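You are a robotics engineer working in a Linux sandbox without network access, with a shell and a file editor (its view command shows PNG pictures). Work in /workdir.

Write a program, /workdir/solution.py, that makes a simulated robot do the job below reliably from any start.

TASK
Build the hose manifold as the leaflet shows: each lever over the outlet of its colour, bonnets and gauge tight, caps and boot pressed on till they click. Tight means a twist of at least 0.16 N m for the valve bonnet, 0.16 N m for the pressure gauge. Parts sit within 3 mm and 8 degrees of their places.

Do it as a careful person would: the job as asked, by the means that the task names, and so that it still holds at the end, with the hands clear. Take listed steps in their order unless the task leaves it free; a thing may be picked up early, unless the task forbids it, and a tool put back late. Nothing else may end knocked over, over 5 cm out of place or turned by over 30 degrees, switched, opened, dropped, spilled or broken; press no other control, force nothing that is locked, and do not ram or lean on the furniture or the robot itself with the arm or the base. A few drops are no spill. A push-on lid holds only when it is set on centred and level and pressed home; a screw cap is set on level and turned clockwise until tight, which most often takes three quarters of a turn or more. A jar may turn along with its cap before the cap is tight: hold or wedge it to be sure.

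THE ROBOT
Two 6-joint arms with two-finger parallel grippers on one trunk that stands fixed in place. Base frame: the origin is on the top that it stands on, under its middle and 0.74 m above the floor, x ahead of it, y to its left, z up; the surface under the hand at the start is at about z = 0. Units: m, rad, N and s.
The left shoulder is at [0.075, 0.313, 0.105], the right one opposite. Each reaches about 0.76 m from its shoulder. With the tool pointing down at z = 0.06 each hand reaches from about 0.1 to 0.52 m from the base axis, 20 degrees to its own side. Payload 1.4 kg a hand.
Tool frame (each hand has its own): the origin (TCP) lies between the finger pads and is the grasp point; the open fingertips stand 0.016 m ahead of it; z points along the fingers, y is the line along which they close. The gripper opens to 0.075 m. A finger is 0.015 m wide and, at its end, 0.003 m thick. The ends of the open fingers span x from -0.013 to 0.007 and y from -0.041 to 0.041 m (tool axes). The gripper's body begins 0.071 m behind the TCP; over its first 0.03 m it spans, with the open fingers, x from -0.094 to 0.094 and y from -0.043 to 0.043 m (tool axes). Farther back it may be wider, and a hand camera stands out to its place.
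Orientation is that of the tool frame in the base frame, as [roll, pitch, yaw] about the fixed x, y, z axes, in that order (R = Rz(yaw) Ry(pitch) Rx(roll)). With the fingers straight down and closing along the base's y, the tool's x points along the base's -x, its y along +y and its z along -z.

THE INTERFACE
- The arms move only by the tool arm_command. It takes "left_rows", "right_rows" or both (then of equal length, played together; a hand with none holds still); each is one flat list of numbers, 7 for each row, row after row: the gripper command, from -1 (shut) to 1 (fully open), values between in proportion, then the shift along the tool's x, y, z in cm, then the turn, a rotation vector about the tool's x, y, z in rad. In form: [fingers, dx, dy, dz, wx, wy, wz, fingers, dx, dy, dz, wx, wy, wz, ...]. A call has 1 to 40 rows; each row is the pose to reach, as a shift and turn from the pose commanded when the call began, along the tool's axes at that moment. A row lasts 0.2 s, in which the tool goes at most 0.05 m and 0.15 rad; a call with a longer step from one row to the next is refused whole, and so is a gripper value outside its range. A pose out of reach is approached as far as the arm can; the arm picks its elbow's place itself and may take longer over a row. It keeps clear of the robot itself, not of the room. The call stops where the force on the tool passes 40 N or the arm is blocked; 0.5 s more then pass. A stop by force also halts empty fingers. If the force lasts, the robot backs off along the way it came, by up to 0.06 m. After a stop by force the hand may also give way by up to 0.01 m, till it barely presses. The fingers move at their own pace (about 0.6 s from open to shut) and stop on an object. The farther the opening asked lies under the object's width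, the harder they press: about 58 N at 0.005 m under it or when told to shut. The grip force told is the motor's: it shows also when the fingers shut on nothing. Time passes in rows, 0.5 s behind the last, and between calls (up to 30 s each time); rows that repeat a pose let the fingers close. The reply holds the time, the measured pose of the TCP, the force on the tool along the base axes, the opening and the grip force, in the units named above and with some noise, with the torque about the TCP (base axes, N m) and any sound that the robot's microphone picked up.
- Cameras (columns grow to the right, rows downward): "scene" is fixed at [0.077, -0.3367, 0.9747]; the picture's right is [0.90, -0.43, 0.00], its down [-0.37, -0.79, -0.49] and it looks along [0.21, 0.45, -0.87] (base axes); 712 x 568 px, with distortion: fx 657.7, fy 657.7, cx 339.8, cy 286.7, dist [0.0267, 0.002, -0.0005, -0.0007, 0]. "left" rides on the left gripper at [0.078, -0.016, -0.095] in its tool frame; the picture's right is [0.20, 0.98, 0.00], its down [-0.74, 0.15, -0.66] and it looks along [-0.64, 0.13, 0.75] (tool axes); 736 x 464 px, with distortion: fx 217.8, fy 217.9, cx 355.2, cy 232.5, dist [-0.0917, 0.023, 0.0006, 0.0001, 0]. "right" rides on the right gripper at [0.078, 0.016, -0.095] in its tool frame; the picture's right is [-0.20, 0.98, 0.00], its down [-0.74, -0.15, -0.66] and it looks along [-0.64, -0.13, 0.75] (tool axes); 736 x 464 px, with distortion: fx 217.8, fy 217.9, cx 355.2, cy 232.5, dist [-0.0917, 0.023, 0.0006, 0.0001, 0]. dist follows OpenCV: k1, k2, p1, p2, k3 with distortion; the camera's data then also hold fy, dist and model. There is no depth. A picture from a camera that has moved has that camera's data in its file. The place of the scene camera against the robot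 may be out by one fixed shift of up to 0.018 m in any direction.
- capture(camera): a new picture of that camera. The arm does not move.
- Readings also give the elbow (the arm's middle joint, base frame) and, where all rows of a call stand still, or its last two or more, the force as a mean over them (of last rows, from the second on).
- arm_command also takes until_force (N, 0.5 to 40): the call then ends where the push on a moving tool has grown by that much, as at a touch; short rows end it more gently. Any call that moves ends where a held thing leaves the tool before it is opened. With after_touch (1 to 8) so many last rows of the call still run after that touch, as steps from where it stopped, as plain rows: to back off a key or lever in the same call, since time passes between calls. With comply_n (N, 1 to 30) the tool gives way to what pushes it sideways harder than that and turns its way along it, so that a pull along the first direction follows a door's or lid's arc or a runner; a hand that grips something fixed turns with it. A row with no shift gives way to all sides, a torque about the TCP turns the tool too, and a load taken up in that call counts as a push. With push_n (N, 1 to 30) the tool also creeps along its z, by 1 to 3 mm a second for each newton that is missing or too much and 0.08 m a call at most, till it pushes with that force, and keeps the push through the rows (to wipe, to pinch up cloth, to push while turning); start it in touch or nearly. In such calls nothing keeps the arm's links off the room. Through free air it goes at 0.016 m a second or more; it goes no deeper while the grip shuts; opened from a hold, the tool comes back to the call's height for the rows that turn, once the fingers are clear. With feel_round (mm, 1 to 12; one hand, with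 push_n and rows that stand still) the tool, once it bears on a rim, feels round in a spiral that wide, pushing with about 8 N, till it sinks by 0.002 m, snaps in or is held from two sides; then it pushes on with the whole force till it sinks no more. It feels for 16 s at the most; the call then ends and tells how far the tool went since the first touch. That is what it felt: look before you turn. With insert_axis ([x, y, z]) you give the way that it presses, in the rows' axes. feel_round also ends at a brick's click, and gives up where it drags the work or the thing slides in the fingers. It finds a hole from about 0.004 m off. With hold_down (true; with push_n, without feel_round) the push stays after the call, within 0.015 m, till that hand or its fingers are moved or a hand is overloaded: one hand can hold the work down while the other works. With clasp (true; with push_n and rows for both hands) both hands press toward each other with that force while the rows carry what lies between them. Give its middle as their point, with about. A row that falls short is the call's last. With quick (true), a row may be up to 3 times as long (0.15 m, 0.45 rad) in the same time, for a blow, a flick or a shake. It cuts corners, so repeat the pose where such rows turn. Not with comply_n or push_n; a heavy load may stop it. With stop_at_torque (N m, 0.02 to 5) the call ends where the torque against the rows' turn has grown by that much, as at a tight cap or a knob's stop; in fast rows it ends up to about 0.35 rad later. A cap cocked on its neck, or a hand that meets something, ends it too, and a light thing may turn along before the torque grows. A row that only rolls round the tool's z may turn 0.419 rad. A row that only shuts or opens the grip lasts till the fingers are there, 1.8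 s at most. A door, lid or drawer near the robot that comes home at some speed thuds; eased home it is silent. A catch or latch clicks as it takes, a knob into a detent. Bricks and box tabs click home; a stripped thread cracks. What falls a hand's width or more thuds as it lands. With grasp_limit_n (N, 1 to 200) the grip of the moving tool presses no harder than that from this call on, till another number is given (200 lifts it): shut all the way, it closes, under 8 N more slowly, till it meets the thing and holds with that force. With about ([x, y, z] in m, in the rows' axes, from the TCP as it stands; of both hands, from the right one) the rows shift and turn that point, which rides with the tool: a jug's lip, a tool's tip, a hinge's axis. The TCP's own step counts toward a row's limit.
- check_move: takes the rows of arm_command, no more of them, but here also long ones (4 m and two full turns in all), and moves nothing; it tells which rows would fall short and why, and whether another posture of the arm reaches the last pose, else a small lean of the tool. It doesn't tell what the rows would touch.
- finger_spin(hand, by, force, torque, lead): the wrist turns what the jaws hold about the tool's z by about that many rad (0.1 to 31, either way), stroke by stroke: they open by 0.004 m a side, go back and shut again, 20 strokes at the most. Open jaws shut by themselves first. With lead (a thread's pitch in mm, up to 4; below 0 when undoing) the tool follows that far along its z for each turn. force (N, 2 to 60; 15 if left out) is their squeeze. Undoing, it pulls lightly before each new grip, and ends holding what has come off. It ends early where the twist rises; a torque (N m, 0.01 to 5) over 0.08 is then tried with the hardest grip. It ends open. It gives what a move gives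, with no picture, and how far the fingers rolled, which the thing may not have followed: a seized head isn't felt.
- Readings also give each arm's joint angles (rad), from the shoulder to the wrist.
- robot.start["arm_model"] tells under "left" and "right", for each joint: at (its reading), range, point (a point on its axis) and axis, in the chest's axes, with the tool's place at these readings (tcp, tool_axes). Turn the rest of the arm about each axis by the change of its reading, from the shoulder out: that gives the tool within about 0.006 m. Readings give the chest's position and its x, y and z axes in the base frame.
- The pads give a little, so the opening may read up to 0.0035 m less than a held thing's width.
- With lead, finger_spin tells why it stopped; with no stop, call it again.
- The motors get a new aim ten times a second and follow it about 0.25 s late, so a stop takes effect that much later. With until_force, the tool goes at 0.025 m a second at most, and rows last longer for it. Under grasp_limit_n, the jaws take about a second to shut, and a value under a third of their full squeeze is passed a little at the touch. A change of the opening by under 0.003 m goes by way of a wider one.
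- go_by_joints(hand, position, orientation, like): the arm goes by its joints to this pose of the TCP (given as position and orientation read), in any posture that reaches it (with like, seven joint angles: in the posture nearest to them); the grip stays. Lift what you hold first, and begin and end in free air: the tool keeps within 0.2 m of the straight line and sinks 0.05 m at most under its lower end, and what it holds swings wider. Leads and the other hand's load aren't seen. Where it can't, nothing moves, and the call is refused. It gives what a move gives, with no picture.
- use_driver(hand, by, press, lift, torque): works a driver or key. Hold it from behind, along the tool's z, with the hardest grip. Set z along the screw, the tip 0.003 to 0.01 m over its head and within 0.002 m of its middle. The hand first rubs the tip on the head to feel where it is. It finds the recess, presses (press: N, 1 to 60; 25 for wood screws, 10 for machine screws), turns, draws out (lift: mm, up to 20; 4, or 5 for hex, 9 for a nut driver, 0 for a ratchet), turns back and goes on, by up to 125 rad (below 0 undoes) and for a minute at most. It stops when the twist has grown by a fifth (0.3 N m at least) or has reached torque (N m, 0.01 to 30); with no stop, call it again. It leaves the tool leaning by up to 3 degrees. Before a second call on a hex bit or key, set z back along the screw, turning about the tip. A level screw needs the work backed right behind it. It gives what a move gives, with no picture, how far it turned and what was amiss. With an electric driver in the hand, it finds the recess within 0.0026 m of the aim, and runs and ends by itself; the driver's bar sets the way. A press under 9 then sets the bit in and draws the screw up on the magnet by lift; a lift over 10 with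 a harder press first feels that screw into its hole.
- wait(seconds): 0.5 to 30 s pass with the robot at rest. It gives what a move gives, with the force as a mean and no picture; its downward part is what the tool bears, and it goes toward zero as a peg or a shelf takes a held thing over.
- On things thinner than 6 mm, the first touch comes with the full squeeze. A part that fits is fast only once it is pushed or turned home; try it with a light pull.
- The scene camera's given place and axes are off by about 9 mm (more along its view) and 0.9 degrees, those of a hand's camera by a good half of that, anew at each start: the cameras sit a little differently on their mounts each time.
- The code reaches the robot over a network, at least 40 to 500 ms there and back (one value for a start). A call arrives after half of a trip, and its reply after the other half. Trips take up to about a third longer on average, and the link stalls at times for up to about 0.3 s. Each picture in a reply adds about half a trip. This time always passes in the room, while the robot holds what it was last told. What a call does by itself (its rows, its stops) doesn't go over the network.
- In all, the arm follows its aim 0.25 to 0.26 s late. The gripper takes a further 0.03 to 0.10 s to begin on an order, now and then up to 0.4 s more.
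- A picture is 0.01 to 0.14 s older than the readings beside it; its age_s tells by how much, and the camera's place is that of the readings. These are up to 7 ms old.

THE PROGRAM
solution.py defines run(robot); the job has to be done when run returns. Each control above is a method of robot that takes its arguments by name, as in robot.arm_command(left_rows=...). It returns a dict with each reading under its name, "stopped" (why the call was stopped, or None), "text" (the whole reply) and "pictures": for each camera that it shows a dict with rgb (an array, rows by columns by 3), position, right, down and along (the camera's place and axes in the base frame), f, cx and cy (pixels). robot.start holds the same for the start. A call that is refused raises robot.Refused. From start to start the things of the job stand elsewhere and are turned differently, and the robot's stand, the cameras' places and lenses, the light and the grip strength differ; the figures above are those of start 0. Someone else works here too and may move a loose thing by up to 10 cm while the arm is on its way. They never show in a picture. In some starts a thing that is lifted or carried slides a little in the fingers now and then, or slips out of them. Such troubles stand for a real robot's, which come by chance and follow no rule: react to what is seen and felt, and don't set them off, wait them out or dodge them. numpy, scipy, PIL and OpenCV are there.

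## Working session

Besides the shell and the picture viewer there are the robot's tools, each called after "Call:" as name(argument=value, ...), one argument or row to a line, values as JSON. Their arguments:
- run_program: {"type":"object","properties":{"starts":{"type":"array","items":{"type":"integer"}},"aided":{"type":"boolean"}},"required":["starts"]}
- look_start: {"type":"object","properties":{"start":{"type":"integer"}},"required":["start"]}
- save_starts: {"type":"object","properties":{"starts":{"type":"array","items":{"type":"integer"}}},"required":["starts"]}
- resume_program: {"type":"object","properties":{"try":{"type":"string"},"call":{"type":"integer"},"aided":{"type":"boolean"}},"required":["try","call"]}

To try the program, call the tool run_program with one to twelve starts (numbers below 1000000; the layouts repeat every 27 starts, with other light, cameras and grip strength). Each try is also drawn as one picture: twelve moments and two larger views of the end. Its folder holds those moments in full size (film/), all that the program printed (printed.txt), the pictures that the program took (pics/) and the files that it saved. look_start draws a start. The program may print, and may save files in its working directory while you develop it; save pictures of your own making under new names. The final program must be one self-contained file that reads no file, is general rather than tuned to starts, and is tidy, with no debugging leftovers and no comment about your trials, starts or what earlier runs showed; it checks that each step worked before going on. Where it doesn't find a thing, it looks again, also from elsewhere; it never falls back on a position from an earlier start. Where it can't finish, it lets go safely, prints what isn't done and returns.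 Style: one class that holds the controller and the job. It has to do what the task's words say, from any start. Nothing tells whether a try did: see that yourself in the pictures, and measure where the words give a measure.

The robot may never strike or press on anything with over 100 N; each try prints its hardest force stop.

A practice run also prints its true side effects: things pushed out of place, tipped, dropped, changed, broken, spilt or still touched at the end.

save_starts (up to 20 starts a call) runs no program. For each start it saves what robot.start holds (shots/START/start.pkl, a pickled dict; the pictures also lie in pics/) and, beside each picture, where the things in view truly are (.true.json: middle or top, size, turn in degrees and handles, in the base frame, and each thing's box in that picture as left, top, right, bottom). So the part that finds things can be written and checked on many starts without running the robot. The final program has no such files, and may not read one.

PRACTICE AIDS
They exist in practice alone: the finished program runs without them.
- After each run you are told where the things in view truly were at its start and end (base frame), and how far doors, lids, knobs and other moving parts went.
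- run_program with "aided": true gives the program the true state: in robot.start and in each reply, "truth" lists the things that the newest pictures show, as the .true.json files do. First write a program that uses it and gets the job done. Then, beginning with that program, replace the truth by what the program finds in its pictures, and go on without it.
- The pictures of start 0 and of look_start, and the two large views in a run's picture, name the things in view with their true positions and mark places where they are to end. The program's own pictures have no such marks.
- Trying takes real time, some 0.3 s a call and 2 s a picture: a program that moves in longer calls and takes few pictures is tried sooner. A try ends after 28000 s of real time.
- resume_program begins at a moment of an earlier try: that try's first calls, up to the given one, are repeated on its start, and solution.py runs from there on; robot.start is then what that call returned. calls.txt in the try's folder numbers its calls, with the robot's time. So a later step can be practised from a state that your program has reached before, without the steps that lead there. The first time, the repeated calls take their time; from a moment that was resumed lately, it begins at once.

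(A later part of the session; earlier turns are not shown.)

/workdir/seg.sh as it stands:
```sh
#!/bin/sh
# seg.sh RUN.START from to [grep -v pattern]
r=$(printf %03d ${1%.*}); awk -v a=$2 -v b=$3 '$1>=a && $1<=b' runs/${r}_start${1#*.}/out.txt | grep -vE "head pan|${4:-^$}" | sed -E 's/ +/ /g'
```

Call:
run_program(
  starts=[106,111,116,117],
  aided=true,
)

```text
start 106: the program ran to its end; ended at 592 s after 277 calls; force stops 0; side effects: none; picture: runs/039_start106/film.png
truly, at the start (base frame, m): manifold body middle [0.462, 0.142, 0.04], turned -91.0 degrees; valve plug middle [0.2, 0.194, 0.052], turned -105.0 degrees; gland ring middle [0.354, 0.492, 0.007], turned -100.0 degrees; spacer collar middle [0.553, -0.072, 0.005], turned 2.0 degrees; valve lever middle [0.325, -0.078, 0.008], turned -126.0 degrees; valve plug middle [0.431, 0.467, 0.052], turned 107.0 degrees; gland ring middle [0.497, 0.444, 0.007], turned 72.0 degrees; spacer collar middle [0.211, -0.079, 0.005], turned -160.0 degrees; valve lever middle [0.542, -0.235, 0.008], turned -13.0 degrees; valve plug middle [0.138, 0.503, 0.052], turned -156.0 degrees; gland ring middle [0.318, 0.353, 0.007], turned -18.0 degrees; spacer collar middle [0.123, 0.095, 0.005], turned -176.0 degrees; valve lever middle [0.453, -0.224, 0.008], turned 7.0 degrees; valve bonnet middle [0.364, 0.675, 0.011], turned 27.0 degrees; stem cap middle [0.365, -0.212, 0.007], turned 124.0 degrees; valve bonnet middle [0.474, 0.639, 0.011], turned -96.0 degrees
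truly, at the end (base frame, m): manifold body middle [0.462, 0.142, 0.04], turned -91.0 degrees; valve plug middle [0.2, 0.194, 0.052], turned -105.0 degrees; gland ring middle [0.354, 0.492, 0.007], turned -100.0 degrees; spacer collar middle [0.553, -0.072, 0.005], turned 2.0 degrees; valve lever middle [0.325, -0.078, 0.008], turned -126.0 degrees; valve plug middle [0.184, 0.611, 0.016], turned 73.0 degrees; gland ring middle [0.497, 0.444, 0.007], turned 72.0 degrees; spacer collar middle [0.211, -0.079, 0.005], turned -160.0 degrees; valve lever middle [0.542, -0.235, 0.008], turned -13.0 degrees; valve plug middle [0.138, 0.503, 0.052], turned -156.0 degrees; gland ring middle [0.318, 0.353, 0.007], turned -18.0 degrees; valve lever middle [0.453, -0.224, 0.008], turned 7.0 degrees; valve bonnet middle [0.364, 0.675, 0.011], turned 27.0 degrees; stem cap middle [0.365, -0.212, 0.007], turned 124.0 degrees; valve bonnet middle [0.474, 0.639, 0.011], turned -96.0 degrees; stem cap middle [0.421, -0.08, 0.007], turned -51.0 degrees

start 111: the program ran to its end; ended at 543 s after 215 calls; force stops 0; side effects: none; picture: runs/039_start111/film.png
truly, at the start (base frame, m): manifold body middle [0.444, 0.2, 0.04], turned -90.0 degrees; valve plug middle [0.199, 0.29, 0.052], turned 137.0 degrees; gland ring middle [0.407, 0.362, 0.007], turned 7.0 degrees; spacer collar middle [0.512, -0.233, 0.005], turned -171.0 degrees; valve lever middle [0.331, -0.297, 0.008], turned 78.0 degrees; valve plug middle [0.161, 0.227, 0.052], turned -58.0 degrees; gland ring middle [0.544, 0.626, 0.007], turned -154.0 degrees; spacer collar middle [0.239, 0.194, 0.005], turned -35.0 degrees; valve lever middle [0.581, -0.046, 0.008], turned 91.0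 degrees; valve plug middle [0.409, 0.69, 0.052], turned 144.0 degrees; gland ring middle [0.454, 0.611, 0.007], turned -95.0 degrees; spacer collar middle [0.31, -0.091, 0.005], turned -2.0 degrees; valve lever middle [0.394, -0.013, 0.008], turned 32.0 degrees; valve bonnet middle [0.549, 0.515, 0.011], turned 52.0 degrees; stem cap middle [0.496, -0.117, 0.007], turned 96.0 degrees; valve bonnet middle [0.444, 0.431, 0.011], turned -71.0 degrees
truly, at the end (base frame, m): manifold body middle [0.444, 0.2, 0.04], turned -90.0 degrees; valve plug middle [0.218, 0.035, 0.016], turned -119.0 degrees; gland ring middle [0.407, 0.362, 0.007], turned 7.0 degrees; spacer collar middle [0.512, -0.233, 0.005], turned -171.0 degrees; valve lever middle [0.331, -0.297, 0.008], turned 78.0 degrees; valve plug middle [0.161, 0.227, 0.052], turned -58.0 degrees; gland ring middle [0.544, 0.626, 0.007], turned -154.0 degrees; spacer collar middle [0.239, 0.194, 0.005], turned -35.0 degrees; valve lever middle [0.581, -0.046, 0.008], turned 91.0 degrees; valve plug middle [0.409, 0.69, 0.052], turned 144.0 degrees; gland ring middle [0.454, 0.611, 0.007], turned -95.0 degrees; spacer collar middle [0.31, -0.091, 0.005], turned -2.0 degrees; valve lever middle [0.394, -0.013, 0.008], turned 32.0 degrees; valve bonnet middle [0.549, 0.515, 0.011], turned 52.0 degrees; stem cap middle [0.496, -0.117, 0.007], turned 96.0 degrees; valve bonnet middle [0.444, 0.431, 0.011], turned -71.0 degrees
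plug: the fingers did not get hold of the plug
plug: the fingers did not get hold of the plug
plug: a place is out of reach
left hand: a place is out of reach
plug: the fingers did not get hold of the plug

start 116: the program ran to its end; ended at 312 s after 131 calls; force stops 0; side effects: none; picture: runs/039_start116/film.png
truly, at the start (base frame, m): manifold body middle [0.468, 0.269, 0.04], turned -90.0 degrees; valve plug middle [0.34, 0.445, 0.052], turned 42.0 degrees; gland ring middle [0.312, 0.613, 0.007], turned -123.0 degrees; spacer collar middle [0.442, -0.001, 0.005], turned 39.0 degrees; valve lever middle [0.151, 0.018, 0.008], turned 136.0 degrees; valve plug middle [0.189, 0.296, 0.052], turned 150.0 degrees; gland ring middle [0.351, 0.691, 0.007], turned -107.0 degrees; spacer collar middle [0.285, 0.068, 0.005], turned -5.0 degrees; valve lever middle [0.362, -0.137, 0.008], turned -7.0 degrees; valve plug middle [0.317, 0.55, 0.052], turned -30.0 degrees; gland ring middle [0.208, 0.596, 0.007], turned 156.0 degrees; spacer collar middle [0.231, 0.069, 0.005], turned -80.0 degrees; valve lever middle [0.448, -0.115, 0.008], turned -107.0 degrees; valve bonnet middle [0.118, 0.418, 0.011], turned -84.0 degrees; stem cap middle [0.163, 0.097, 0.007], turned 16.0 degrees; valve bonnet middle [0.513, 0.702, 0.011], turned 83.0 degrees
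truly, at the end (base frame, m): manifold body middle [0.468, 0.269, 0.04], turned -90.0 degrees; valve plug middle [0.055, 0.608, 0.016], turned 80.0 degrees; gland ring middle [0.312, 0.613, 0.007], turned -123.0 degrees; spacer collar middle [0.442, -0.001, 0.005], turned 39.0 degrees; valve lever middle [0.151, 0.018, 0.008], turned 136.0 degrees; valve plug middle [0.189, 0.296, 0.052], turned 150.0 degrees; gland ring middle [0.351, 0.691, 0.007], turned -107.0 degrees; spacer collar middle [0.285, 0.068, 0.005], turned -5.0 degrees; valve lever middle [0.362, -0.137, 0.008], turned -7.0 degrees; valve plug middle [0.317, 0.55, 0.052], turned -30.0 degrees; gland ring middle [0.208, 0.596, 0.007], turned 156.0 degrees; spacer collar middle [0.231, 0.069, 0.005], turned -80.0 degrees; valve lever middle [0.448, -0.115, 0.008], turned -107.0 degrees; valve bonnet middle [0.118, 0.418, 0.011], turned -84.0 degrees; stem cap middle [0.163, 0.097, 0.007], turned 16.0 degrees; valve bonnet middle [0.513, 0.702, 0.011], turned 83.0 degrees
plug: the fingers did not get hold of the plug
left hand: a place is out of reach

start 117: the program ran to its end; ended at 710 s after 264 calls; force stops 0; side effects: none; picture: runs/039_start117/film.png
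truly, at the start (base frame, m): manifold body middle [0.425, 0.111, 0.04], turned -85.0 degrees; valve plug middle [0.264, 0.414, 0.052], turned 173.0 degrees; gland ring middle [0.363, 0.375, 0.007], turned -113.0 degrees; spacer collar middle [0.282, -0.208, 0.005], turned 2.0 degrees; valve lever middle [0.402, -0.166, 0.008], turned -96.0 degrees; valve plug middle [0.451, 0.419, 0.052], turned 80.0 degrees; spacer collar middle [0.319, -0.096, 0.005], turned -106.0 degrees; valve lever middle [0.4, -0.298, 0.008], turned -150.0 degrees; valve plug middle [0.146, 0.407, 0.052], turned 13.0 degrees; gland ring middle [0.384, 0.303, 0.007], turned -147.0 degrees; spacer collar middle [0.198, 0.054, 0.005], turned -136.0 degrees; valve lever middle [0.51, -0.105, 0.008], turned -88.0 degrees; valve bonnet middle [0.189, 0.535, 0.011], turned 109.0 degrees; stem cap middle [0.302, -0.163, 0.007], turned -48.0 degrees; valve bonnet middle [0.369, 0.543, 0.011], turned 150.0 degrees; stem cap middle [0.251, -0.299, 0.007], turned -49.0 degrees
truly, at the end (base frame, m): manifold body middle [0.425, 0.111, 0.04], turned -85.0 degrees; valve plug middle [0.264, 0.414, 0.052], turned 173.0 degrees; gland ring middle [0.363, 0.375, 0.007], turned -113.0 degrees; spacer collar middle [0.282, -0.208, 0.005], turned 2.0 degrees; valve lever middle [0.402, -0.166, 0.008], turned -96.0 degrees; valve plug middle [0.169, 0.618, 0.016], turned 76.0 degrees; gland ring middle [0.277, 0.07, 0.007], turned 5.0 degrees; spacer collar middle [0.319, -0.096, 0.005], turned -106.0 degrees; valve lever middle [0.4, -0.298, 0.008], turned -150.0 degrees; valve plug middle [0.146, 0.407, 0.052], turned 13.0 degrees; gland ring middle [0.384, 0.303, 0.007], turned -147.0 degrees; valve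 lever middle [0.51, -0.105, 0.008], turned -88.0 degrees; valve bonnet middle [0.189, 0.535, 0.011], turned 109.0 degrees; stem cap middle [0.302, -0.163, 0.007], turned -48.0 degrees; valve bonnet middle [0.369, 0.543, 0.011], turned 150.0 degrees; stem cap middle [0.251, -0.299, 0.007], turned -49.0 degrees
```

```bash
cd /workdir; for k in 106 111 116 117; do echo "## $k"; ./seg.sh 39.$k 64 400 "steer|touch |check |CHECK|station|TRUTH plug .*0.068|checkpoint" | cut -c1-125 | head -32; done
```

```text
## 106
65 votes [[84.0, 1.0, 0.0], [0.0, 111.0, 0.0], [0.0, 0.0, 94.0]]
65 leaflet [617.8 225.3] 0.24
65 errors [-5.2 25.6 -3.0 -7.1 -43.0 -22.6] [-1.5 -5.4 -4.6 11.5 -4.2 2.6] [-5.4 13.5 -10.1 14.9 -1.0 -12.0] [2.9 -4.4 4.0 -1
65 body [431.8 140.3 0.0] -1.033 ['green', 'yellow', 'blue']
65 things plug 5.4 4.8 4.0 | ring 4.2 3.1 2.4 | bonnet 8.0 7.7 6.2 | gauge 3.1 | boot 6.8 | collar 7.9 4.4 2.8 | green lever 
65 ===== plug yellow t=136 real=193
65 pick plug left [432.8 467.3 23.8] yaw 0 tilt 46 skew 0 room 16 relay
67 look1 [0.8 -0.5 0.0] 0.80
70 look2 [1.2 0.4 -0.0] 0.72 depth z 1.5
76 width 0.0133 [45.1 0.2 42.7]
78 held 0.84 [43.4 0.9 43.0] axis [-35.8 -16.8]
78 put down plug [140.0 620.0 15.8] -90 [970.1 -242.6 0.0]
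81 held 0.83 [43.2 0.8 42.9] axis [969.3 -245.7]
86 -- tipped
115 seen [444. 337. 16.] 90 0.41
121 TRUTH plug [0.138, 0.503, 0.052] -156 0 [0.0, 0.104]
121 search plug
125 search plug
129 FAILED plug yellow no plug is within reach
129 ===== gauge port t=327 real=372
142 no grasp to tip
142 no grasp to tip
142 -- tipped
144 seen [176. 261. 37.] 0 0.65
146 seen [176. 261. 37.] 0 0.84
150 seen [176. 261. 37.] 0 0.81
191 pick gauge left [175.9 260.8 37.3] yaw 30 tilt 25 skew 0 room 3 direct
193 look1 [2.0 0.4 0.0] 0.71
196 look2 [1.2 1.5 0.0] 0.51 depth z 2.4
201 width 0.0431 [9.7 -1.1 21.5]
203 held 0.59 [9.2 -0.5 22.6] axis [-9.3 -27.8]
205 held 0.68 [9.3 0.2 22.5] axis [-0.3 -18.6]
## 111
65 votes [[79.0, 0.0, 0.0], [0.0, 108.0, 0.0], [0.0, 0.0, 96.0]]
65 leaflet [614.5 273.8] 0.23
65 errors [-4.7 24.2 -1.5 -39.9 -5.2 5.0] [-1.4 4.2 -2.5 4.4 8.9 -6.6] [-6.1 4.8 -8.1 22.4 -37.9 51.3] [-2.2 -1.2 -6.0 -6.5 1
65 body [414.5 203.8 0.0] 0.524 ['green', 'yellow', 'blue']
65 things plug 6.7 4.8 3.4 | ring 3.4 3.2 2.6 | bonnet 9.3 7.9 5.3 | gauge 2.7 | boot 4.2 | collar 8.1 5.8 5.3 | green lever 
65 ===== plug yellow t=131 real=190
67 pick plug right [198.7 293.2 23.8] yaw 15 tilt 43 skew 0 room 9 relay
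71 look1 [-0.5 0.2 0.0] 0.88
74 look2 [0.1 -1.3 0.0] 0.75 depth z -0.4
82 width 0.0132 [44.6 -0.3 44.8]
84 held 0.84 [43.8 -0.9 44.9] axis [-15.3 -46.8]
84 put down plug [260.0 20.0 15.8] -143 [-956.3 292.5 0.0]
87 held 0.77 [43.7 -0.9 44.9] axis [-958.1 286.5]
92 -- tipped
96 seen [236. 26. 16.] 90 0.84
120 seen [237. 26. 16.] 90 0.72
120 TRUTH plug [0.161, 0.227, 0.052] -58 0 [0.0, 0.104]
120 pick plug left [237.0 26.0 15.7] yaw 40 tilt 22 skew 0 room 13 relay
123 look1 [0.6 -0.7 0.0] 0.78
125 look2 [-45.8 14.4 0.0] 0.80 depth z 15.6
133 width 0.0301 [44.1 7.0 -43.4]
134 TROUBLE the fingers did not get hold of the plug
138 TRUTH plug [0.161, 0.227, 0.052] -58 0 [0.0, 0.104]
140 TRUTH plug [0.161, 0.227, 0.052] -58 0 [0.0, 0.104]
142 TRUTH plug [0.161, 0.227, 0.052] -58 0 [0.0, 0.104]
142 pick plug right [237.1 25.9 15.7] yaw 102 tilt 22 skew 0 room 13 relay
145 look1 [44.7 -15.8 0.0] 0.81
145 pick plug right [237.0 26.1 15.8] yaw -85 tilt 22 skew 0 room 13 relay
147 look1 [2.6 -1.3 -0.0] 0.75
149 look2 [-43.5 19.1 0.0] 0.68 depth z 15.2
156 width 0.0308 [36.8 2.0 -49.8]
157 TROUBLE the fingers did not get hold of the plug
## 116
65 votes [[83.0, 0.0, 0.0], [0.0, 86.0, 0.0], [0.0, 0.0, 89.0]]
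65 leaflet [610.1 256.6] 0.22
65 errors [-5.2 0.9 7.9 34.0 -17.2 20.7] [3.9 4.6 -0.9 5.5 9.2 -8.8] [-3.4 12.3 -16.5 -6.4 -15.2 28.9] [-3.6 -0.3 8.1 -8.3 -2
65 body [434.1 271.6 0.0] 0.03411 ['green', 'yellow', 'blue']
65 things plug 4.7 3.9 3.9 | ring 2.8 2.6 2.5 | bonnet 9.8 6.6 4.3 | gauge 5.3 | boot 8.2 | collar 9.3 8.8 6.5 | green lever 
65 ===== plug yellow t=130 real=195
65 pick plug left [336.0 447.1 23.8] yaw 0 tilt 46 skew 0 room 16 relay
67 look1 [0.4 -0.3 0.0] 0.79
70 look2 [-0.1 0.1 0.0] 0.70 depth z -0.1
74 width 0.0133 [45.8 0.1 43.0]
76 held 0.75 [46.2 0.2 42.7] axis [-16.5 5.2]
76 put down plug [100.0 620.0 15.8] 90 [-992.3 124.1 0.0]
79 held 0.59 [48.1 0.1 43.1] axis [-992.8 118.1]
84 -- tipped
113 seen [ 77. 607. 16.] 90 0.79
115 seen [ 77. 607. 16.] 90 0.76
119 seen [ 77. 607. 16.] 90 0.68
119 TRUTH plug [0.054, 0.608, 0.016] 81 90 [-0.007, 0.038]
119 pick plug left [77.0 607.1 15.7] yaw -96 tilt 22 skew 0 room 13 relay
121 look1 [0.5 0.0 0.0] 0.78
123 look2 [-45.9 7.1 -0.0] 0.75 depth z 16.6
129 width 0.0311 [36.1 4.5 -49.5]
130 TROUBLE the fingers did not get hold of the plug
130 TROUBLE freeing a place is out of reach
131 FAILED plug yellow a place is out of reach
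131 ===== gauge port t=312 real=360
131 pick gauge left [383.9 610.8 37.3] yaw -60 tilt 43 skew 0 room 11 relay
131 TROUBLE tipping a place is out of reach
131 no grasp to tip
131 -- tipped
131 FAILED gauge port a place is out of reach
131 CRASH Traceback (most recent call last):
## 117
65 votes [[85.0, 3.0, 0.0], [0.0, 93.0, 0.0], [0.0, 0.0, 94.0]]
65 leaflet [561.9 157.2] 0.23
65 errors [3.5 10.5 2.5 -5.3 -4.8 -17.9] [1.9 -0.8 5.0 -0.9 10.8 -1.7] [2.5 16.3 -13.2 51.0 17.2 -10.1] [-1.3 3.0 -6.1 -6.2 1
65 body [391.9 107.2 0.0] 5.225 ['green', 'yellow', 'blue']
65 things plug 6.2 5.5 3.6 | ring 3.7 3.2 3.0 | bonnet 6.9 4.6 3.8 | gauge 1.6 | boot 4.2 | collar 4.9 4.8 4.6 | green lever 
65 ===== plug yellow t=142 real=198
65 pick plug left [449.9 420.2 23.8] yaw 0 tilt 46 skew 0 room 16 relay
67 look1 [-0.3 -0.1 0.0] 0.79
70 look2 [-0.1 0.3 -0.0] 0.67 depth z 1.1
74 width 0.0132 [45.3 -0.2 43.2]
76 held 0.84 [44.8 0.3 42.0] axis [-7.5 -2.1]
76 put down plug [120.0 620.0 15.8] -90 [982.9 -184.0 0.0]
79 held 0.82 [44.7 0.3 42.0] axis [982.9 -183.8]
84 -- tipped
89 seen [174. 534. 16.] 90 0.48
111 seen [447. 523. 16.] 90 0.41
119 TRUTH plug [0.146, 0.407, 0.052] 13 0 [0.0, 0.104]
119 search plug
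133 search plug
147 pick plug left [138.3 627.0 15.7] yaw -91 tilt 22 skew 0 room 5 relay
150 look1 [-47.2 12.2 0.0] 0.75
150 FAILED plug yellow no plug is within reach
150 ===== gauge port t=412 real=442
150 pick gauge left [130.2 66.7 37.3] yaw 0 tilt 43 skew 0 room 12 relay
152 TROUBLE tipping the arm was stopped on its way
152 no grasp to tip
152 -- tipped
156 seen [129. 67. 37.] 0 0.84
162 seen [130. 67. 37.] 0 0.79
162 pick gauge left [129.7 66.9 37.3] yaw 0 tilt 25 skew 0 room 22 direct
164 look1 [1.1 -2.0 0.0] 0.64
167 look2 [1.2 -0.8 0.0] 0.70 depth z 2.4
```

```bash
cd /workdir && wc -l src/*.py && cat src/a_head.py
```

```text
   128 src/a_head.py
   332 src/b_shapes.py
   298 src/c_motion.py
   233 src/d_see.py
   806 src/e_job.py
  1797 total
"""Builds the hose manifold with two soft arms and their hand cameras."""
import re
from itertools import combinations, permutations, product
from types import SimpleNamespace as Record

import cv2
import numpy as np
from scipy.spatial.transform import Rotation

inv, norm, rad = np.linalg.inv, np.linalg.norm, np.radians
MM = 0.001


def turn(vector):
    return cv2.Rodrigues(np.asarray(vector, float))[0]


def turn_of(matrix):
    return Rotation.from_matrix(matrix).as_rotvec()


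def pose(position=(0, 0, 0), axes=np.eye(3)):
    result = np.eye(4)
    result[:3, :3], result[:3, 3] = axes, position
    return result


def nudge(six):
    return pose(six[:3], turn(six[3:6]))


def upright(position, yaw=0.0):
    return pose(position, turn([0, 0, yaw]))


def hand_pose(position, yaw, tilt, roll=0.0):
    """Fingers down and leaning toward yaw by tilt; without roll they close along a level line."""
    return pose(position, turn([0, 0, yaw]) @ turn([0, np.pi - tilt, 0]) @ turn([0, 0, -roll]))


def moved(frame, shift):
    return pose(frame[:3, 3] + shift, frame[:3, :3])


def carry(frame, points):
    return np.asarray(points, float) @ frame[:3, :3].T + frame[:3, 3]


def unit(vectors):
    return vectors / np.maximum(norm(vectors, axis=-1, keepdims=True), 1e-12)


def wrap(angle, period=2 * np.pi):
    return (angle + period / 2) % period - period / 2


def bearing(vector):
    return np.arctan2(vector[1], vector[0])


def polar(angle, length=1.0):
    return length * np.array([np.cos(angle), np.sin(angle), 0.0])


def tightness(room):
    """What it costs, against degrees of an awkward grasp, if the hand has only so much room."""
    return 2000 * max(0.012 - room, 0) + 8000 * max(0.004 - room, 0)


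def without(items, item):
    return [other for other in items if other is not item]


UP = np.array([0.0, 0.0, 1.0])
TIP = pose((-0.002, 0, 0.016))  # the middle of the fingertips, in the tool frame
JOINTS = [0, 1, 3, 4, 5, 6]
STIFFNESS = np.array([80, 80, 80, 10, 10, 10.0])
FRICTION = np.array([8, 7.5, 19, 11, 11, 13]) * 1e-3  # rad by which a joint trails its command
LOAD_FRICTION = np.array([0, 1.4, 0, 0, 0, 0]) * 1e-3  # and by how much more for each N m that it bears
ELBOW_STRAIGHT = 0.24
# How far an arm may be off: joint offsets, camera shift and turn, sag per N m, and its base's shift and lean.
ERROR_SIZES = np.r_[10, 30, 30, 50, 50, 50, [5] * 3, [10] * 3, [3] * 6, 15, 3, 5, 6, 15] * 1e-3
ERRORS = len(ERROR_SIZES)
# Corners of a finger in mm from the middle of the fingertips; y counts outward from its pad.
FINGER = np.array([(9, 0, 0), (-7, 0, 0), (9, 3, 0), (-7, 3, 0), (0, 30, -56), (9, 0, -81), (0, 20, -81),
                   (-92, 0, -81), (-92, 10, -81)])
OPEN_TIPS = np.array([(9.3, -39.5, 0), (9.3, 39.5, 0)]) * MM
WIDEST = 0.075
HANDLE_WIDTH = 0.0193  # of a lever
TRAVEL_HEIGHT = 0.145  # above everything on the table
SWING_REACH = 0.2, 0.44  # clear of the arm's own base, and short of the leaflet
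FIRST_TWIST = rad(35)  # after which a thread holds against a pull
RELAY_COST = 30  # of putting a part down and taking it anew, against degrees of an awkward grasp
AMPLE_ROOM, LEAST_ROOM = 0.008, 0.004  # for the hand as it mounts a part
PITCH = 0.095  # from valve to valve
PORT = np.array([0.083, 0, 0])  # from the middle valve


def part(width, grip, mass, home, edges, turns=0, clicks=False, tilt=10, proud=6):
    return Record(width=width * MM, grip=grip * MM, mass=mass, home=home * MM, edges=np.array(edges) * MM,
                  turns=turns, clicks=clicks, tilt=tilt, proud=proud * MM)


# What the jaws read as they hold it; height of the fingertips over its foot (0: they feel for the table); mass;
# height of its foot when it is home; heights at which its foot must pass an edge on the way there.
PARTS = {
    "plug": part(13.4, 62, 0.32, 16, [72]),
    "ring": part(30.6, 0, 0.02, 64, [111, 90], proud=10),  # the bonnet pushes it home
    "bonnet": part(51.1, 10, 0.28, 62.5, [93, 72], turns=3),
    "gauge": part(43, 23, 0.16, 70.5, [79.4], turns=4, tilt=25),
    "boot": part(53.9, 9, 0.02, 90.5, [106], clicks=True),
    "collar": part(25.5, 0, 0.01, 84, [111], proud=4),
    "cap": part(18, 0, 0.0, 111.5, [120], clicks=True),
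    **{colour + " lever": part(22.1, 0, 0.11, 93, [120, 111]) for colour in ("green", "yellow", "blue")},
}
# Where to try a part that meets an edge: mm ahead and to the left.
SEARCH = [(0, 0), (0, 0), (1, 0), (-1, 0), (2, 0), (-2, 0), (0.5, 0.8), (0.5, -0.8), (-1, 0.8), (-1, -0.8), (3, 0), (-3, 0)]
# Places to look from: heading, reach, height, tilt, roll (degrees and m).
LOOKOUTS = {
    "right": [(30, 0.3, 0.16, 10, 0), (45, 0.42, 0.165, 17, 0), (66, 0.31, 0.15, 6, -75), (60, 0.22, 0.145, 2, 0),
              (40, 0.3, 0.15, 6, 75), (20, 0.36, 0.24, 28, 0), (12, 0.43, 0.16, 17, 0), (5, 0.3, 0.15, 6, 75),
              (25, 0.33, 0.145, 6, -70), (-12, 0.36, 0.15, 12, 0), (-15, 0.22, 0.145, 2, 0), (15, 0.18, 0.14, 2, 0)],
    "left": [(-45, 0.22, 0.145, 2, 0), (-35, 0.3, 0.15, 6, 75), (-30, 0.42, 0.165, 17, 0), (-15, 0.3, 0.15, 6, -75),
             (-8, 0.33, 0.24, 28, 0), (2, 0.42, 0.165, 17, 0), (15, 0.3, 0.15, 6, 75), (30, 0.42, 0.165, 17, 75),
             (35, 0.44, 0.16, 20, 0), (18, 0.42, 0.165, 17, -75), (45, 0.54, 0.165, 33, -75), (45, 0.3, 0.15, 6, -75),
             (45, 0.19, 0.145, 2, -75), (15, 0.18, 0.14, 2, 0), (45, 0.33, 0.24, 28, 0), (65, 0.42, 0.165, 17, 0),
             (75, 0.2, 0.145, 2, 0)],
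}
```

```bash
cd /workdir && cat src/c_motion.py
```

```text
class Trouble(Exception):
    """A step did not work."""


class DeadEnd(Exception):
    """A step can't be done."""


class ManifoldBuilder:
    def __init__(self, robot):
        self.robot, self.reply = robot, robot.start
        self.left, self.right = self.arms = [self.make_arm(name) for name in ("left", "right")]
        self.shots, self.marks, self.things = [], [], []  # pictures, all things ever seen, and those that lie about
        self.body, self.valves, self.port, self.leaflet = None, [], None, []
        self.tried = []  # grasps that were tried since the last one that worked
        self.unsteady = {"gauge", "plug"}  # what may have fallen over
        self.station = None  # the one in work
        self.fast = False  # whether the part in work has clicked home or has been screwed tight

    # ---------------------------------------------------------------- the arms

    def make_arm(self, name):
        start = self.robot.start
        model, chest = start["arm_model"][name], np.array(start["chest position"])
        tcp = pose(model["tcp"] + chest, Rotation.from_matrix(np.transpose(model["tool_axes"])).as_matrix())
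        arm = Record(name=name, side=1 if name == "left" else -1, tip=tcp @ TIP, opening=WIDEST,
                     zero=np.array(model["at"])[JOINTS], limits=np.array(model["range"])[JOINTS].T,
                     points=np.array(model["point"])[JOINTS] + chest, axes=unit(np.array(model["axis"])[JOINTS]),
                     errors=np.zeros(ERRORS), grey=None, width=start[name + "_width"], held=None, parked=False,
                     in_step=False, touches=[])
        arm.base = arm.points[0] * [1, 1, 0]
        arm.mount = inv(read_pose(start, name)) @ camera_pose(start["pictures"][name])
        arm.q = arm.aim = arm.zero
        return arm

    def forward(self, arm, q):
        """The fingertips' pose, and a point and the axis of each joint."""
        rotation, shift, points, axes = np.eye(3), np.zeros(3), [], []
        for point, axis, angle in zip(arm.points, arm.axes, q - arm.zero):
            points.append(rotation @ point + shift)
            axes.append(rotation @ axis)
            rotation = rotation @ turn(axis * angle)
            shift = points[-1] - rotation @ point
        return pose(shift, rotation) @ arm.tip, np.array(points), np.array(axes)

    def jacobian(self, arm, q, point=None):
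        tip, points, axes = self.forward(arm, q)
        return np.vstack([np.cross(axes, (tip[:3, 3] if point is None else point) - points).T, axes.T])

    def inverse(self, arm, goal, q=None, margin=0.0):
        """Joint angles for a pose of the fingertips, or None if it is out of reach."""
        if q is None:
            q = np.array([bearing(goal[:3, 3] - arm.base) * arm.axes[0, 2], 0.4, 1.4, 1.2, np.pi / 2, 0])
        weights = np.array([1, 1, 1, 0.2, 0.2, 0.2])
        for _ in range(25):
            tip, points, axes = self.forward(arm, q)
            error = np.r_[goal[:3, 3] - tip[:3, 3], cv2.Rodrigues(goal[:3, :3] @ tip[:3, :3].T)[0].ravel()] * weights
            if norm(error) < 2e-5:
                return q
            jacobian = np.vstack([np.cross(axes, tip[:3, 3] - points).T, axes.T]) * weights[:, None]
            step = jacobian.T @ np.linalg.solve(jacobian @ jacobian.T + 1e-6 * np.eye(6), error)
            q = np.clip(q + step * min(1, 0.5 / abs(step).max()), arm.limits[0] + margin, arm.limits[1] - margin)
        return None

    def weight_torque(self, arm, q):
        tip, points, axes = self.forward(arm, q)
        masses = [(1.5, (points[1] + points[2]) / 2, 2), (1.0, (points[2] + points[3]) / 2, 3),
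                  (0.45, points[4], 4), (0.4, points[5], 5), (0.7, carry(tip, [0, 0, -0.106]), 6)]
        return sum(mass * (np.cross(centre - points, -9.81 * UP) * axes).sum(1) * (np.arange(6) < joints)
                   for mass, centre, joints in masses)

    def bend(self, arm, q, errors):
        """By how much the joints truly lie off their readings."""
        return errors[:6] + errors[12:18] * self.weight_torque(arm, q)

    def footing(self, arm, errors):
        return pose(arm.base) @ nudge(np.r_[errors[18:], 0]) @ pose(-arm.base)

    def tip(self, arm, q=None, errors=None):
        """Where the fingertips truly are."""
        q, errors = arm.q if q is None else q, arm.errors if errors is None else errors
        return self.footing(arm, errors) @ self.forward(arm, q + self.bend(arm, q, errors))[0]

    def tip_height(self, arm, q=None, errors=None):
        """The height of the fingertips' lowest corner."""
        return carry(self.tip(arm, q, errors), FINGER[:2] * MM)[:, 2].min()

    def joints_for(self, arm, goal, q=None, margin=0.03):
        """The joint readings at which the fingertips truly are at goal, or None."""
        q = self.inverse(arm, inv(self.footing(arm, arm.errors)) @ goal, q)
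        if q is None:
            return None
        q = q - self.bend(arm, q - arm.errors[:6], arm.errors)
        inside = (q > arm.limits[0] + margin).all() and (q < arm.limits[1] - margin).all()
        return q if inside and q[2] > ELBOW_STRAIGHT + 4 * margin else None

    def blend(self, arm, tip, q, doubt):
        """The joint angles that best agree with a read pose and with the angles q, which may be off by doubt."""
        here, noise = self.forward(arm, q)[0], np.repeat([0.0001, 0.0006], 3)
        error = np.r_[(tip - here)[:3, 3], turn_of(tip[:3, :3] @ here[:3, :3].T)] / noise
        jacobian = self.jacobian(arm, q) / noise[:, None]
        return q + np.linalg.solve(jacobian.T @ jacobian + np.eye(6) / doubt ** 2, jacobian.T @ error)

    def note(self, arm, reply):
        self.reply = reply
        [self.say("   >>", l[:200]) for l in reply["text"].split("\n") if not l.startswith(("time", "left", "right", "chest", "taken", "stops so", "head pan"))] #D
        arm.q = self.blend(arm, read_pose(reply, arm.name), np.array(reply[arm.name + "_joint angles"])[JOINTS], 0.0008)
        arm.width = reply[arm.name + "_width"]
        sounds = [word for word in re.findall("[a-z]+", reply["text"]) if word in ("snap", "pop")]
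        if sounds:
            self.fast = sounds[-1] == "snap"

    def take_command(self, arm, q):
        """Makes the commanded pose known exactly."""
        tcp = self.forward(arm, q)[0] @ inv(TIP)
        reply = self.robot.go_by_joints(hand=arm.name, position=tcp[:3, 3].tolist(),
                                        orientation=Rotation.from_matrix(tcp[:3, :3]).as_euler("xyz").tolist())
        arm.aim, arm.in_step = q, True
        self.note(arm, reply)

    def rows_for(self, arm, path):
        origin, numbers = inv(self.forward(arm, arm.aim)[0] @ inv(TIP)), []
        for q in path:
            step = origin @ self.forward(arm, q)[0] @ inv(TIP)
            numbers += [np.clip(2 * arm.opening / WIDEST - 1, -1, 1), *step[:3, 3] * 100, *turn_of(step[:3, :3])]
        return {arm.name + "_rows": [float(x) for x in numbers]}

    def short_steps(self, arm, first, last):
        """Joint angles from first to last, in steps that a row can make."""
        step = inv(self.forward(arm, first)[0] @ inv(TIP)) @ self.forward(arm, last)[0] @ inv(TIP)
        count = int(max(norm(step[:3, 3]) / 0.045, norm(turn_of(step[:3, :3])) / 0.138)) + 1
        between = np.linspace(first, last, count + 1)
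        return [last] if count == 1 else [q for ends in zip(between, between[1:]) for q in self.short_steps(arm, *ends)]

    def drive(self, arm, path, opening=None, **options):
        """Commands the joint angles in path; False if the arm is stopped."""
        if opening is not None:
            arm.opening = opening
        path = [arm.aim, *np.clip(path, *(arm.limits + [[0.003], [-0.003]]))]
        rows = [q for ends in zip(path, path[1:]) for q in self.short_steps(arm, *ends)]
        for first in range(0, len(rows), 40):
            q = rows[first:first + 40][-1]
            before = arm.q #D
            reply = self.robot.arm_command(**self.rows_for(arm, rows[first:first + 40]), **options)
            arm.aim = arm.q if reply["stopped"] else q
            self.note(arm, reply)
            self.robot.lags.append((arm.side, arm.held and arm.held.kind, before, q, arm.q, rows[-4:], self.weight_torque(arm, arm.q), self.jacobian(arm, arm.q)[2])) #D
            if reply["stopped"] or "out of reach" in reply["text"]:
                arm.aim, arm.in_step = arm.q, False
            if arm.held and ("left the tool" in reply["text"] or arm.width < arm.held.width - 0.005):
                kind, arm.held = arm.held.kind, None
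                self.unsteady.add(kind)
                raise Trouble(f"the {kind} slipped out of the fingers")
            if arm.aim is not q:
                return False
        return True

    def lead_for(self, arm, change, q=None):
        """How far the command must be ahead for the joints to move by change against friction and the held load."""
        q = arm.q if q is None else q
        friction = FRICTION + LOAD_FRICTION * abs(self.weight_torque(arm, q))
        load = PARTS[arm.held.kind].mass * 9.81 * self.jacobian(arm, q)[2] / STIFFNESS if arm.held else 0
        return load + np.clip(change / 0.002, -1, 1) * friction

    def follow(self, arm, path, opening=None, rest=1, **options):
        """Moves the joints along path, allowing for their friction."""
        before = [arm.q, *path]
        aims = [q + self.lead_for(arm, q - before[max(i - 1, 0)], q) for i, q in enumerate(path)]
        return self.drive(arm, aims + aims[-1:] * rest, opening, **options)

    def joint_path(self, arm, poses):
        """Joint angles for poses. Where one is out of reach, the hand leans outward till it isn't."""
        path = [arm.q]
        for goal in poses:
            across = polar(bearing(goal[:3, 3] - arm.base) - np.pi / 2)
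            leans = (pose(goal[:3, 3], turn(across * rad(lean)) @ goal[:3, :3]) for lean in range(0, 60, 2))
            solutions = (self.joints_for(arm, leaned, path[-1], margin=0.01) for leaned in leans)
            path.append(next((q for q in solutions if q is not None), None))
            if path[-1] is None:
                raise Trouble("a place is out of reach")
        return path[1:]

    def glide(self, arm, goal, step=0.015, **options):
        """Moves the fingertips in a straight line."""
        start = self.tip(arm)
        shift, twist = goal[:3, 3] - start[:3, 3], turn_of(goal[:3, :3] @ start[:3, :3].T)
        count = int(max(norm(shift) / step, norm(twist) / 0.1)) + 1
        poses = [pose(start[:3, 3] + shift * share, turn(twist * share) @ start[:3, :3])
                 for share in np.arange(1, count + 1) / count]
        return self.follow(arm, self.joint_path(arm, poses), **options)

    def swing(self, arm, start, goal):
        """Poses from start to goal that go round the arm's base."""
        first, last = (bearing(end[:3, 3] - arm.base) for end in (start, goal))
        one, other = inv(upright(arm.base, first)) @ start, inv(upright(arm.base, last)) @ goal
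        rolls = [wrap(bearing(end[:3, 1]) - np.pi / 2) for end in (one, other)]
        levels = [turn([0, 0, -roll]) @ end[:3, :3] for roll, end in zip(rolls, (one, other))]
        twist = turn_of(levels[1] @ levels[0].T)
        count = int(max((abs(last - first) * 0.5 + norm(other[:3, 3] - one[:3, 3])) / 0.035,
                        (abs(last - first) + abs(rolls[1] - rolls[0]) + norm(twist)) / 0.13)) + 1
        return [upright(arm.base, first + (last - first) * share) @ pose(
            one[:3, 3] + (other[:3, 3] - one[:3, 3]) * share,
            turn([0, 0, rolls[0] + (rolls[1] - rolls[0]) * share]) @ turn(twist * share) @ levels[0])
            for share in np.arange(1, count + 1) / count]

    def route(self, arm, goal):
        """Joint angles that go up, round the arm's base over everything, and down to goal."""
        stops = []
        for end in (self.tip(arm), goal):
            hanging = max(end[2, 3] - palm_height(end), PARTS[arm.held.kind].grip if arm.held else 0)
            outward, reach = unit(end[:3, 3] * [1, 1, 0] - arm.base), norm((end[:3, 3] - arm.base)[:2])
            low, high = (moved(end, UP * max(TRAVEL_HEIGHT + more - end[2, 3], 0)) for more in (0, hanging))
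            stops.append([end, low if reach < SWING_REACH[0] else high,
                          moved(high, outward * (np.clip(reach, *SWING_REACH) - reach))])
        nearby = norm((stops[0][0] - goal)[:2, 3]) < 0.06
        stops = stops[0][:3 - nearby] + stops[1][:3 - nearby][::-1]
        return self.joint_path(arm, [p for leg in zip(stops, stops[1:]) for p in self.swing(arm, *leg)])

    def rise(self, arm):
        self.glide(arm, moved(self.tip(arm), UP * max(TRAVEL_HEIGHT - self.tip(arm)[2, 3], 0)), 0.01)

    def fly(self, arm, goal, opening=None):
        if arm.parked:
            self.park(without(self.arms, arm)[0])
        arm.parked = False
        if not arm.in_step:
            self.rise(arm)
            self.take_command(arm, arm.q)
        if not self.follow(arm, self.route(arm, goal), opening, rest=2):
            raise Trouble("the arm was stopped on its way")

    def park(self, arm):
        if not arm.parked:
            heading = arm.side * rad(40)
            self.fly(arm, hand_pose(arm.base + polar(heading, 0.27) + UP * 0.17, heading, rad(14)))
            arm.parked = True

    def steer(self, arm, goal, tolerance, point=(0, 0, 0), height_tolerance=0.0015, tries=7):
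        """Brings a point of the hand to goal with three joints, while friction holds the others still.

        Two wrist joints move it over the table, the shoulder moves it up and down. A joint sticks
        on a short step, so it is tapped along by pulses."""
        extra = np.zeros(6)
        for attempt in range(tries + 1):
            here = carry(self.tip(arm), point)
            miss = goal - here
            if attempt == tries or (norm(miss[:2]) < tolerance and abs(miss[2]) < height_tolerance):
                self.say("      steer", attempt, miss) #D
                return
            jacobian, change = self.jacobian(arm, arm.q + arm.errors[:6], here)[:3], np.zeros(6)
            change[[1, 3, 4]] = np.linalg.lstsq(jacobian[:, [1, 3, 4]], miss, rcond=0.03)[0]
            if abs(change[1] * jacobian[2, 1]) < 0.8 * height_tolerance:
                change[[1, 3, 4]] = 0, *np.linalg.lstsq(jacobian[:2, 3:5], miss[:2], rcond=0.03)[0]
            change[3:5] *= abs(change[3:5]) * norm(jacobian[:2, 3:5], axis=0) > 0.6 * tolerance
            start, way, short = arm.q, np.sign(change), (abs(change) < 0.009) & (STIFFNESS < 20)
            extra *= extra * way > 0
            step = start + 0.9 * change + self.lead_for(arm, way) + extra
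            self.drive(arm, [step + short * (1.3 * change + 0.7 * FRICTION * way),
                             np.where(short, start + change + self.lead_for(arm, 0 * way), step)])
            extra += way * 0.004 * ((arm.q - start) * way < 0.4 * abs(change))

    def dip(self, arm, depth, rows=2):
        """Lowers (or lifts) the hand by the shoulder alone, which hardly moves it sideways; returns how far it sank."""
        height, change = self.tip(arm)[2, 3], np.zeros(6)
        change[1] = -depth / self.jacobian(arm, arm.q)[2, 1]
        lead = self.lead_for(arm, np.sign(change))
        self.drive(arm, [arm.q + lead + change * (row + 1) / rows for row in range(rows)])
        return height - self.tip(arm)[2, 3]

    def dip_drift(self, arm, depth):
        """Where the hand gets to by such a dip."""
        way = self.jacobian(arm, arm.q)[:3, 1]
        return -way / way[2] * depth

    def touch_down(self, arm):
        """Lowers the hand till it bears on something."""
        step = 0.02 * abs(self.jacobian(arm, arm.q)[2, 1])
        for _ in range(6):
            sunk = self.dip(arm, step, rows=3)
            self.say("      touch", step, sunk, self.tip(arm)[:3, 3]) #D
            if sunk < 0.4 * step:
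                return self.rest(arm)
        raise Trouble("the hand found nothing to bear on")

    def press(self, arm, force, point=(0, 0, 0)):
        """Presses straight down with a point of the hand for a moment."""
        start, load = arm.q, self.lead_for(arm, np.zeros(6))
        twist = self.jacobian(arm, start, carry(self.tip(arm), point))[2] * -force / STIFFNESS
        lead = self.lead_for(arm, np.clip(twist / 20, -0.001, 0.001))
        self.drive(arm, [start + lead + twist * share for share in (0.2, 0.4, 0.6, 0.8, 1, 1)])
        self.say("   press", force, self.tip(arm)[:3, 3], self.reply[arm.name + "_wrist_force"]) #D
        self.drive(arm, [start + load] * 2)

    def rest(self, arm, opening=None):
        """Takes all strain off the arm where it stands, and sets the jaws."""
        self.drive(arm, [arm.q + self.lead_for(arm, np.zeros(6))] * (1 if opening is None else 4), opening)
```

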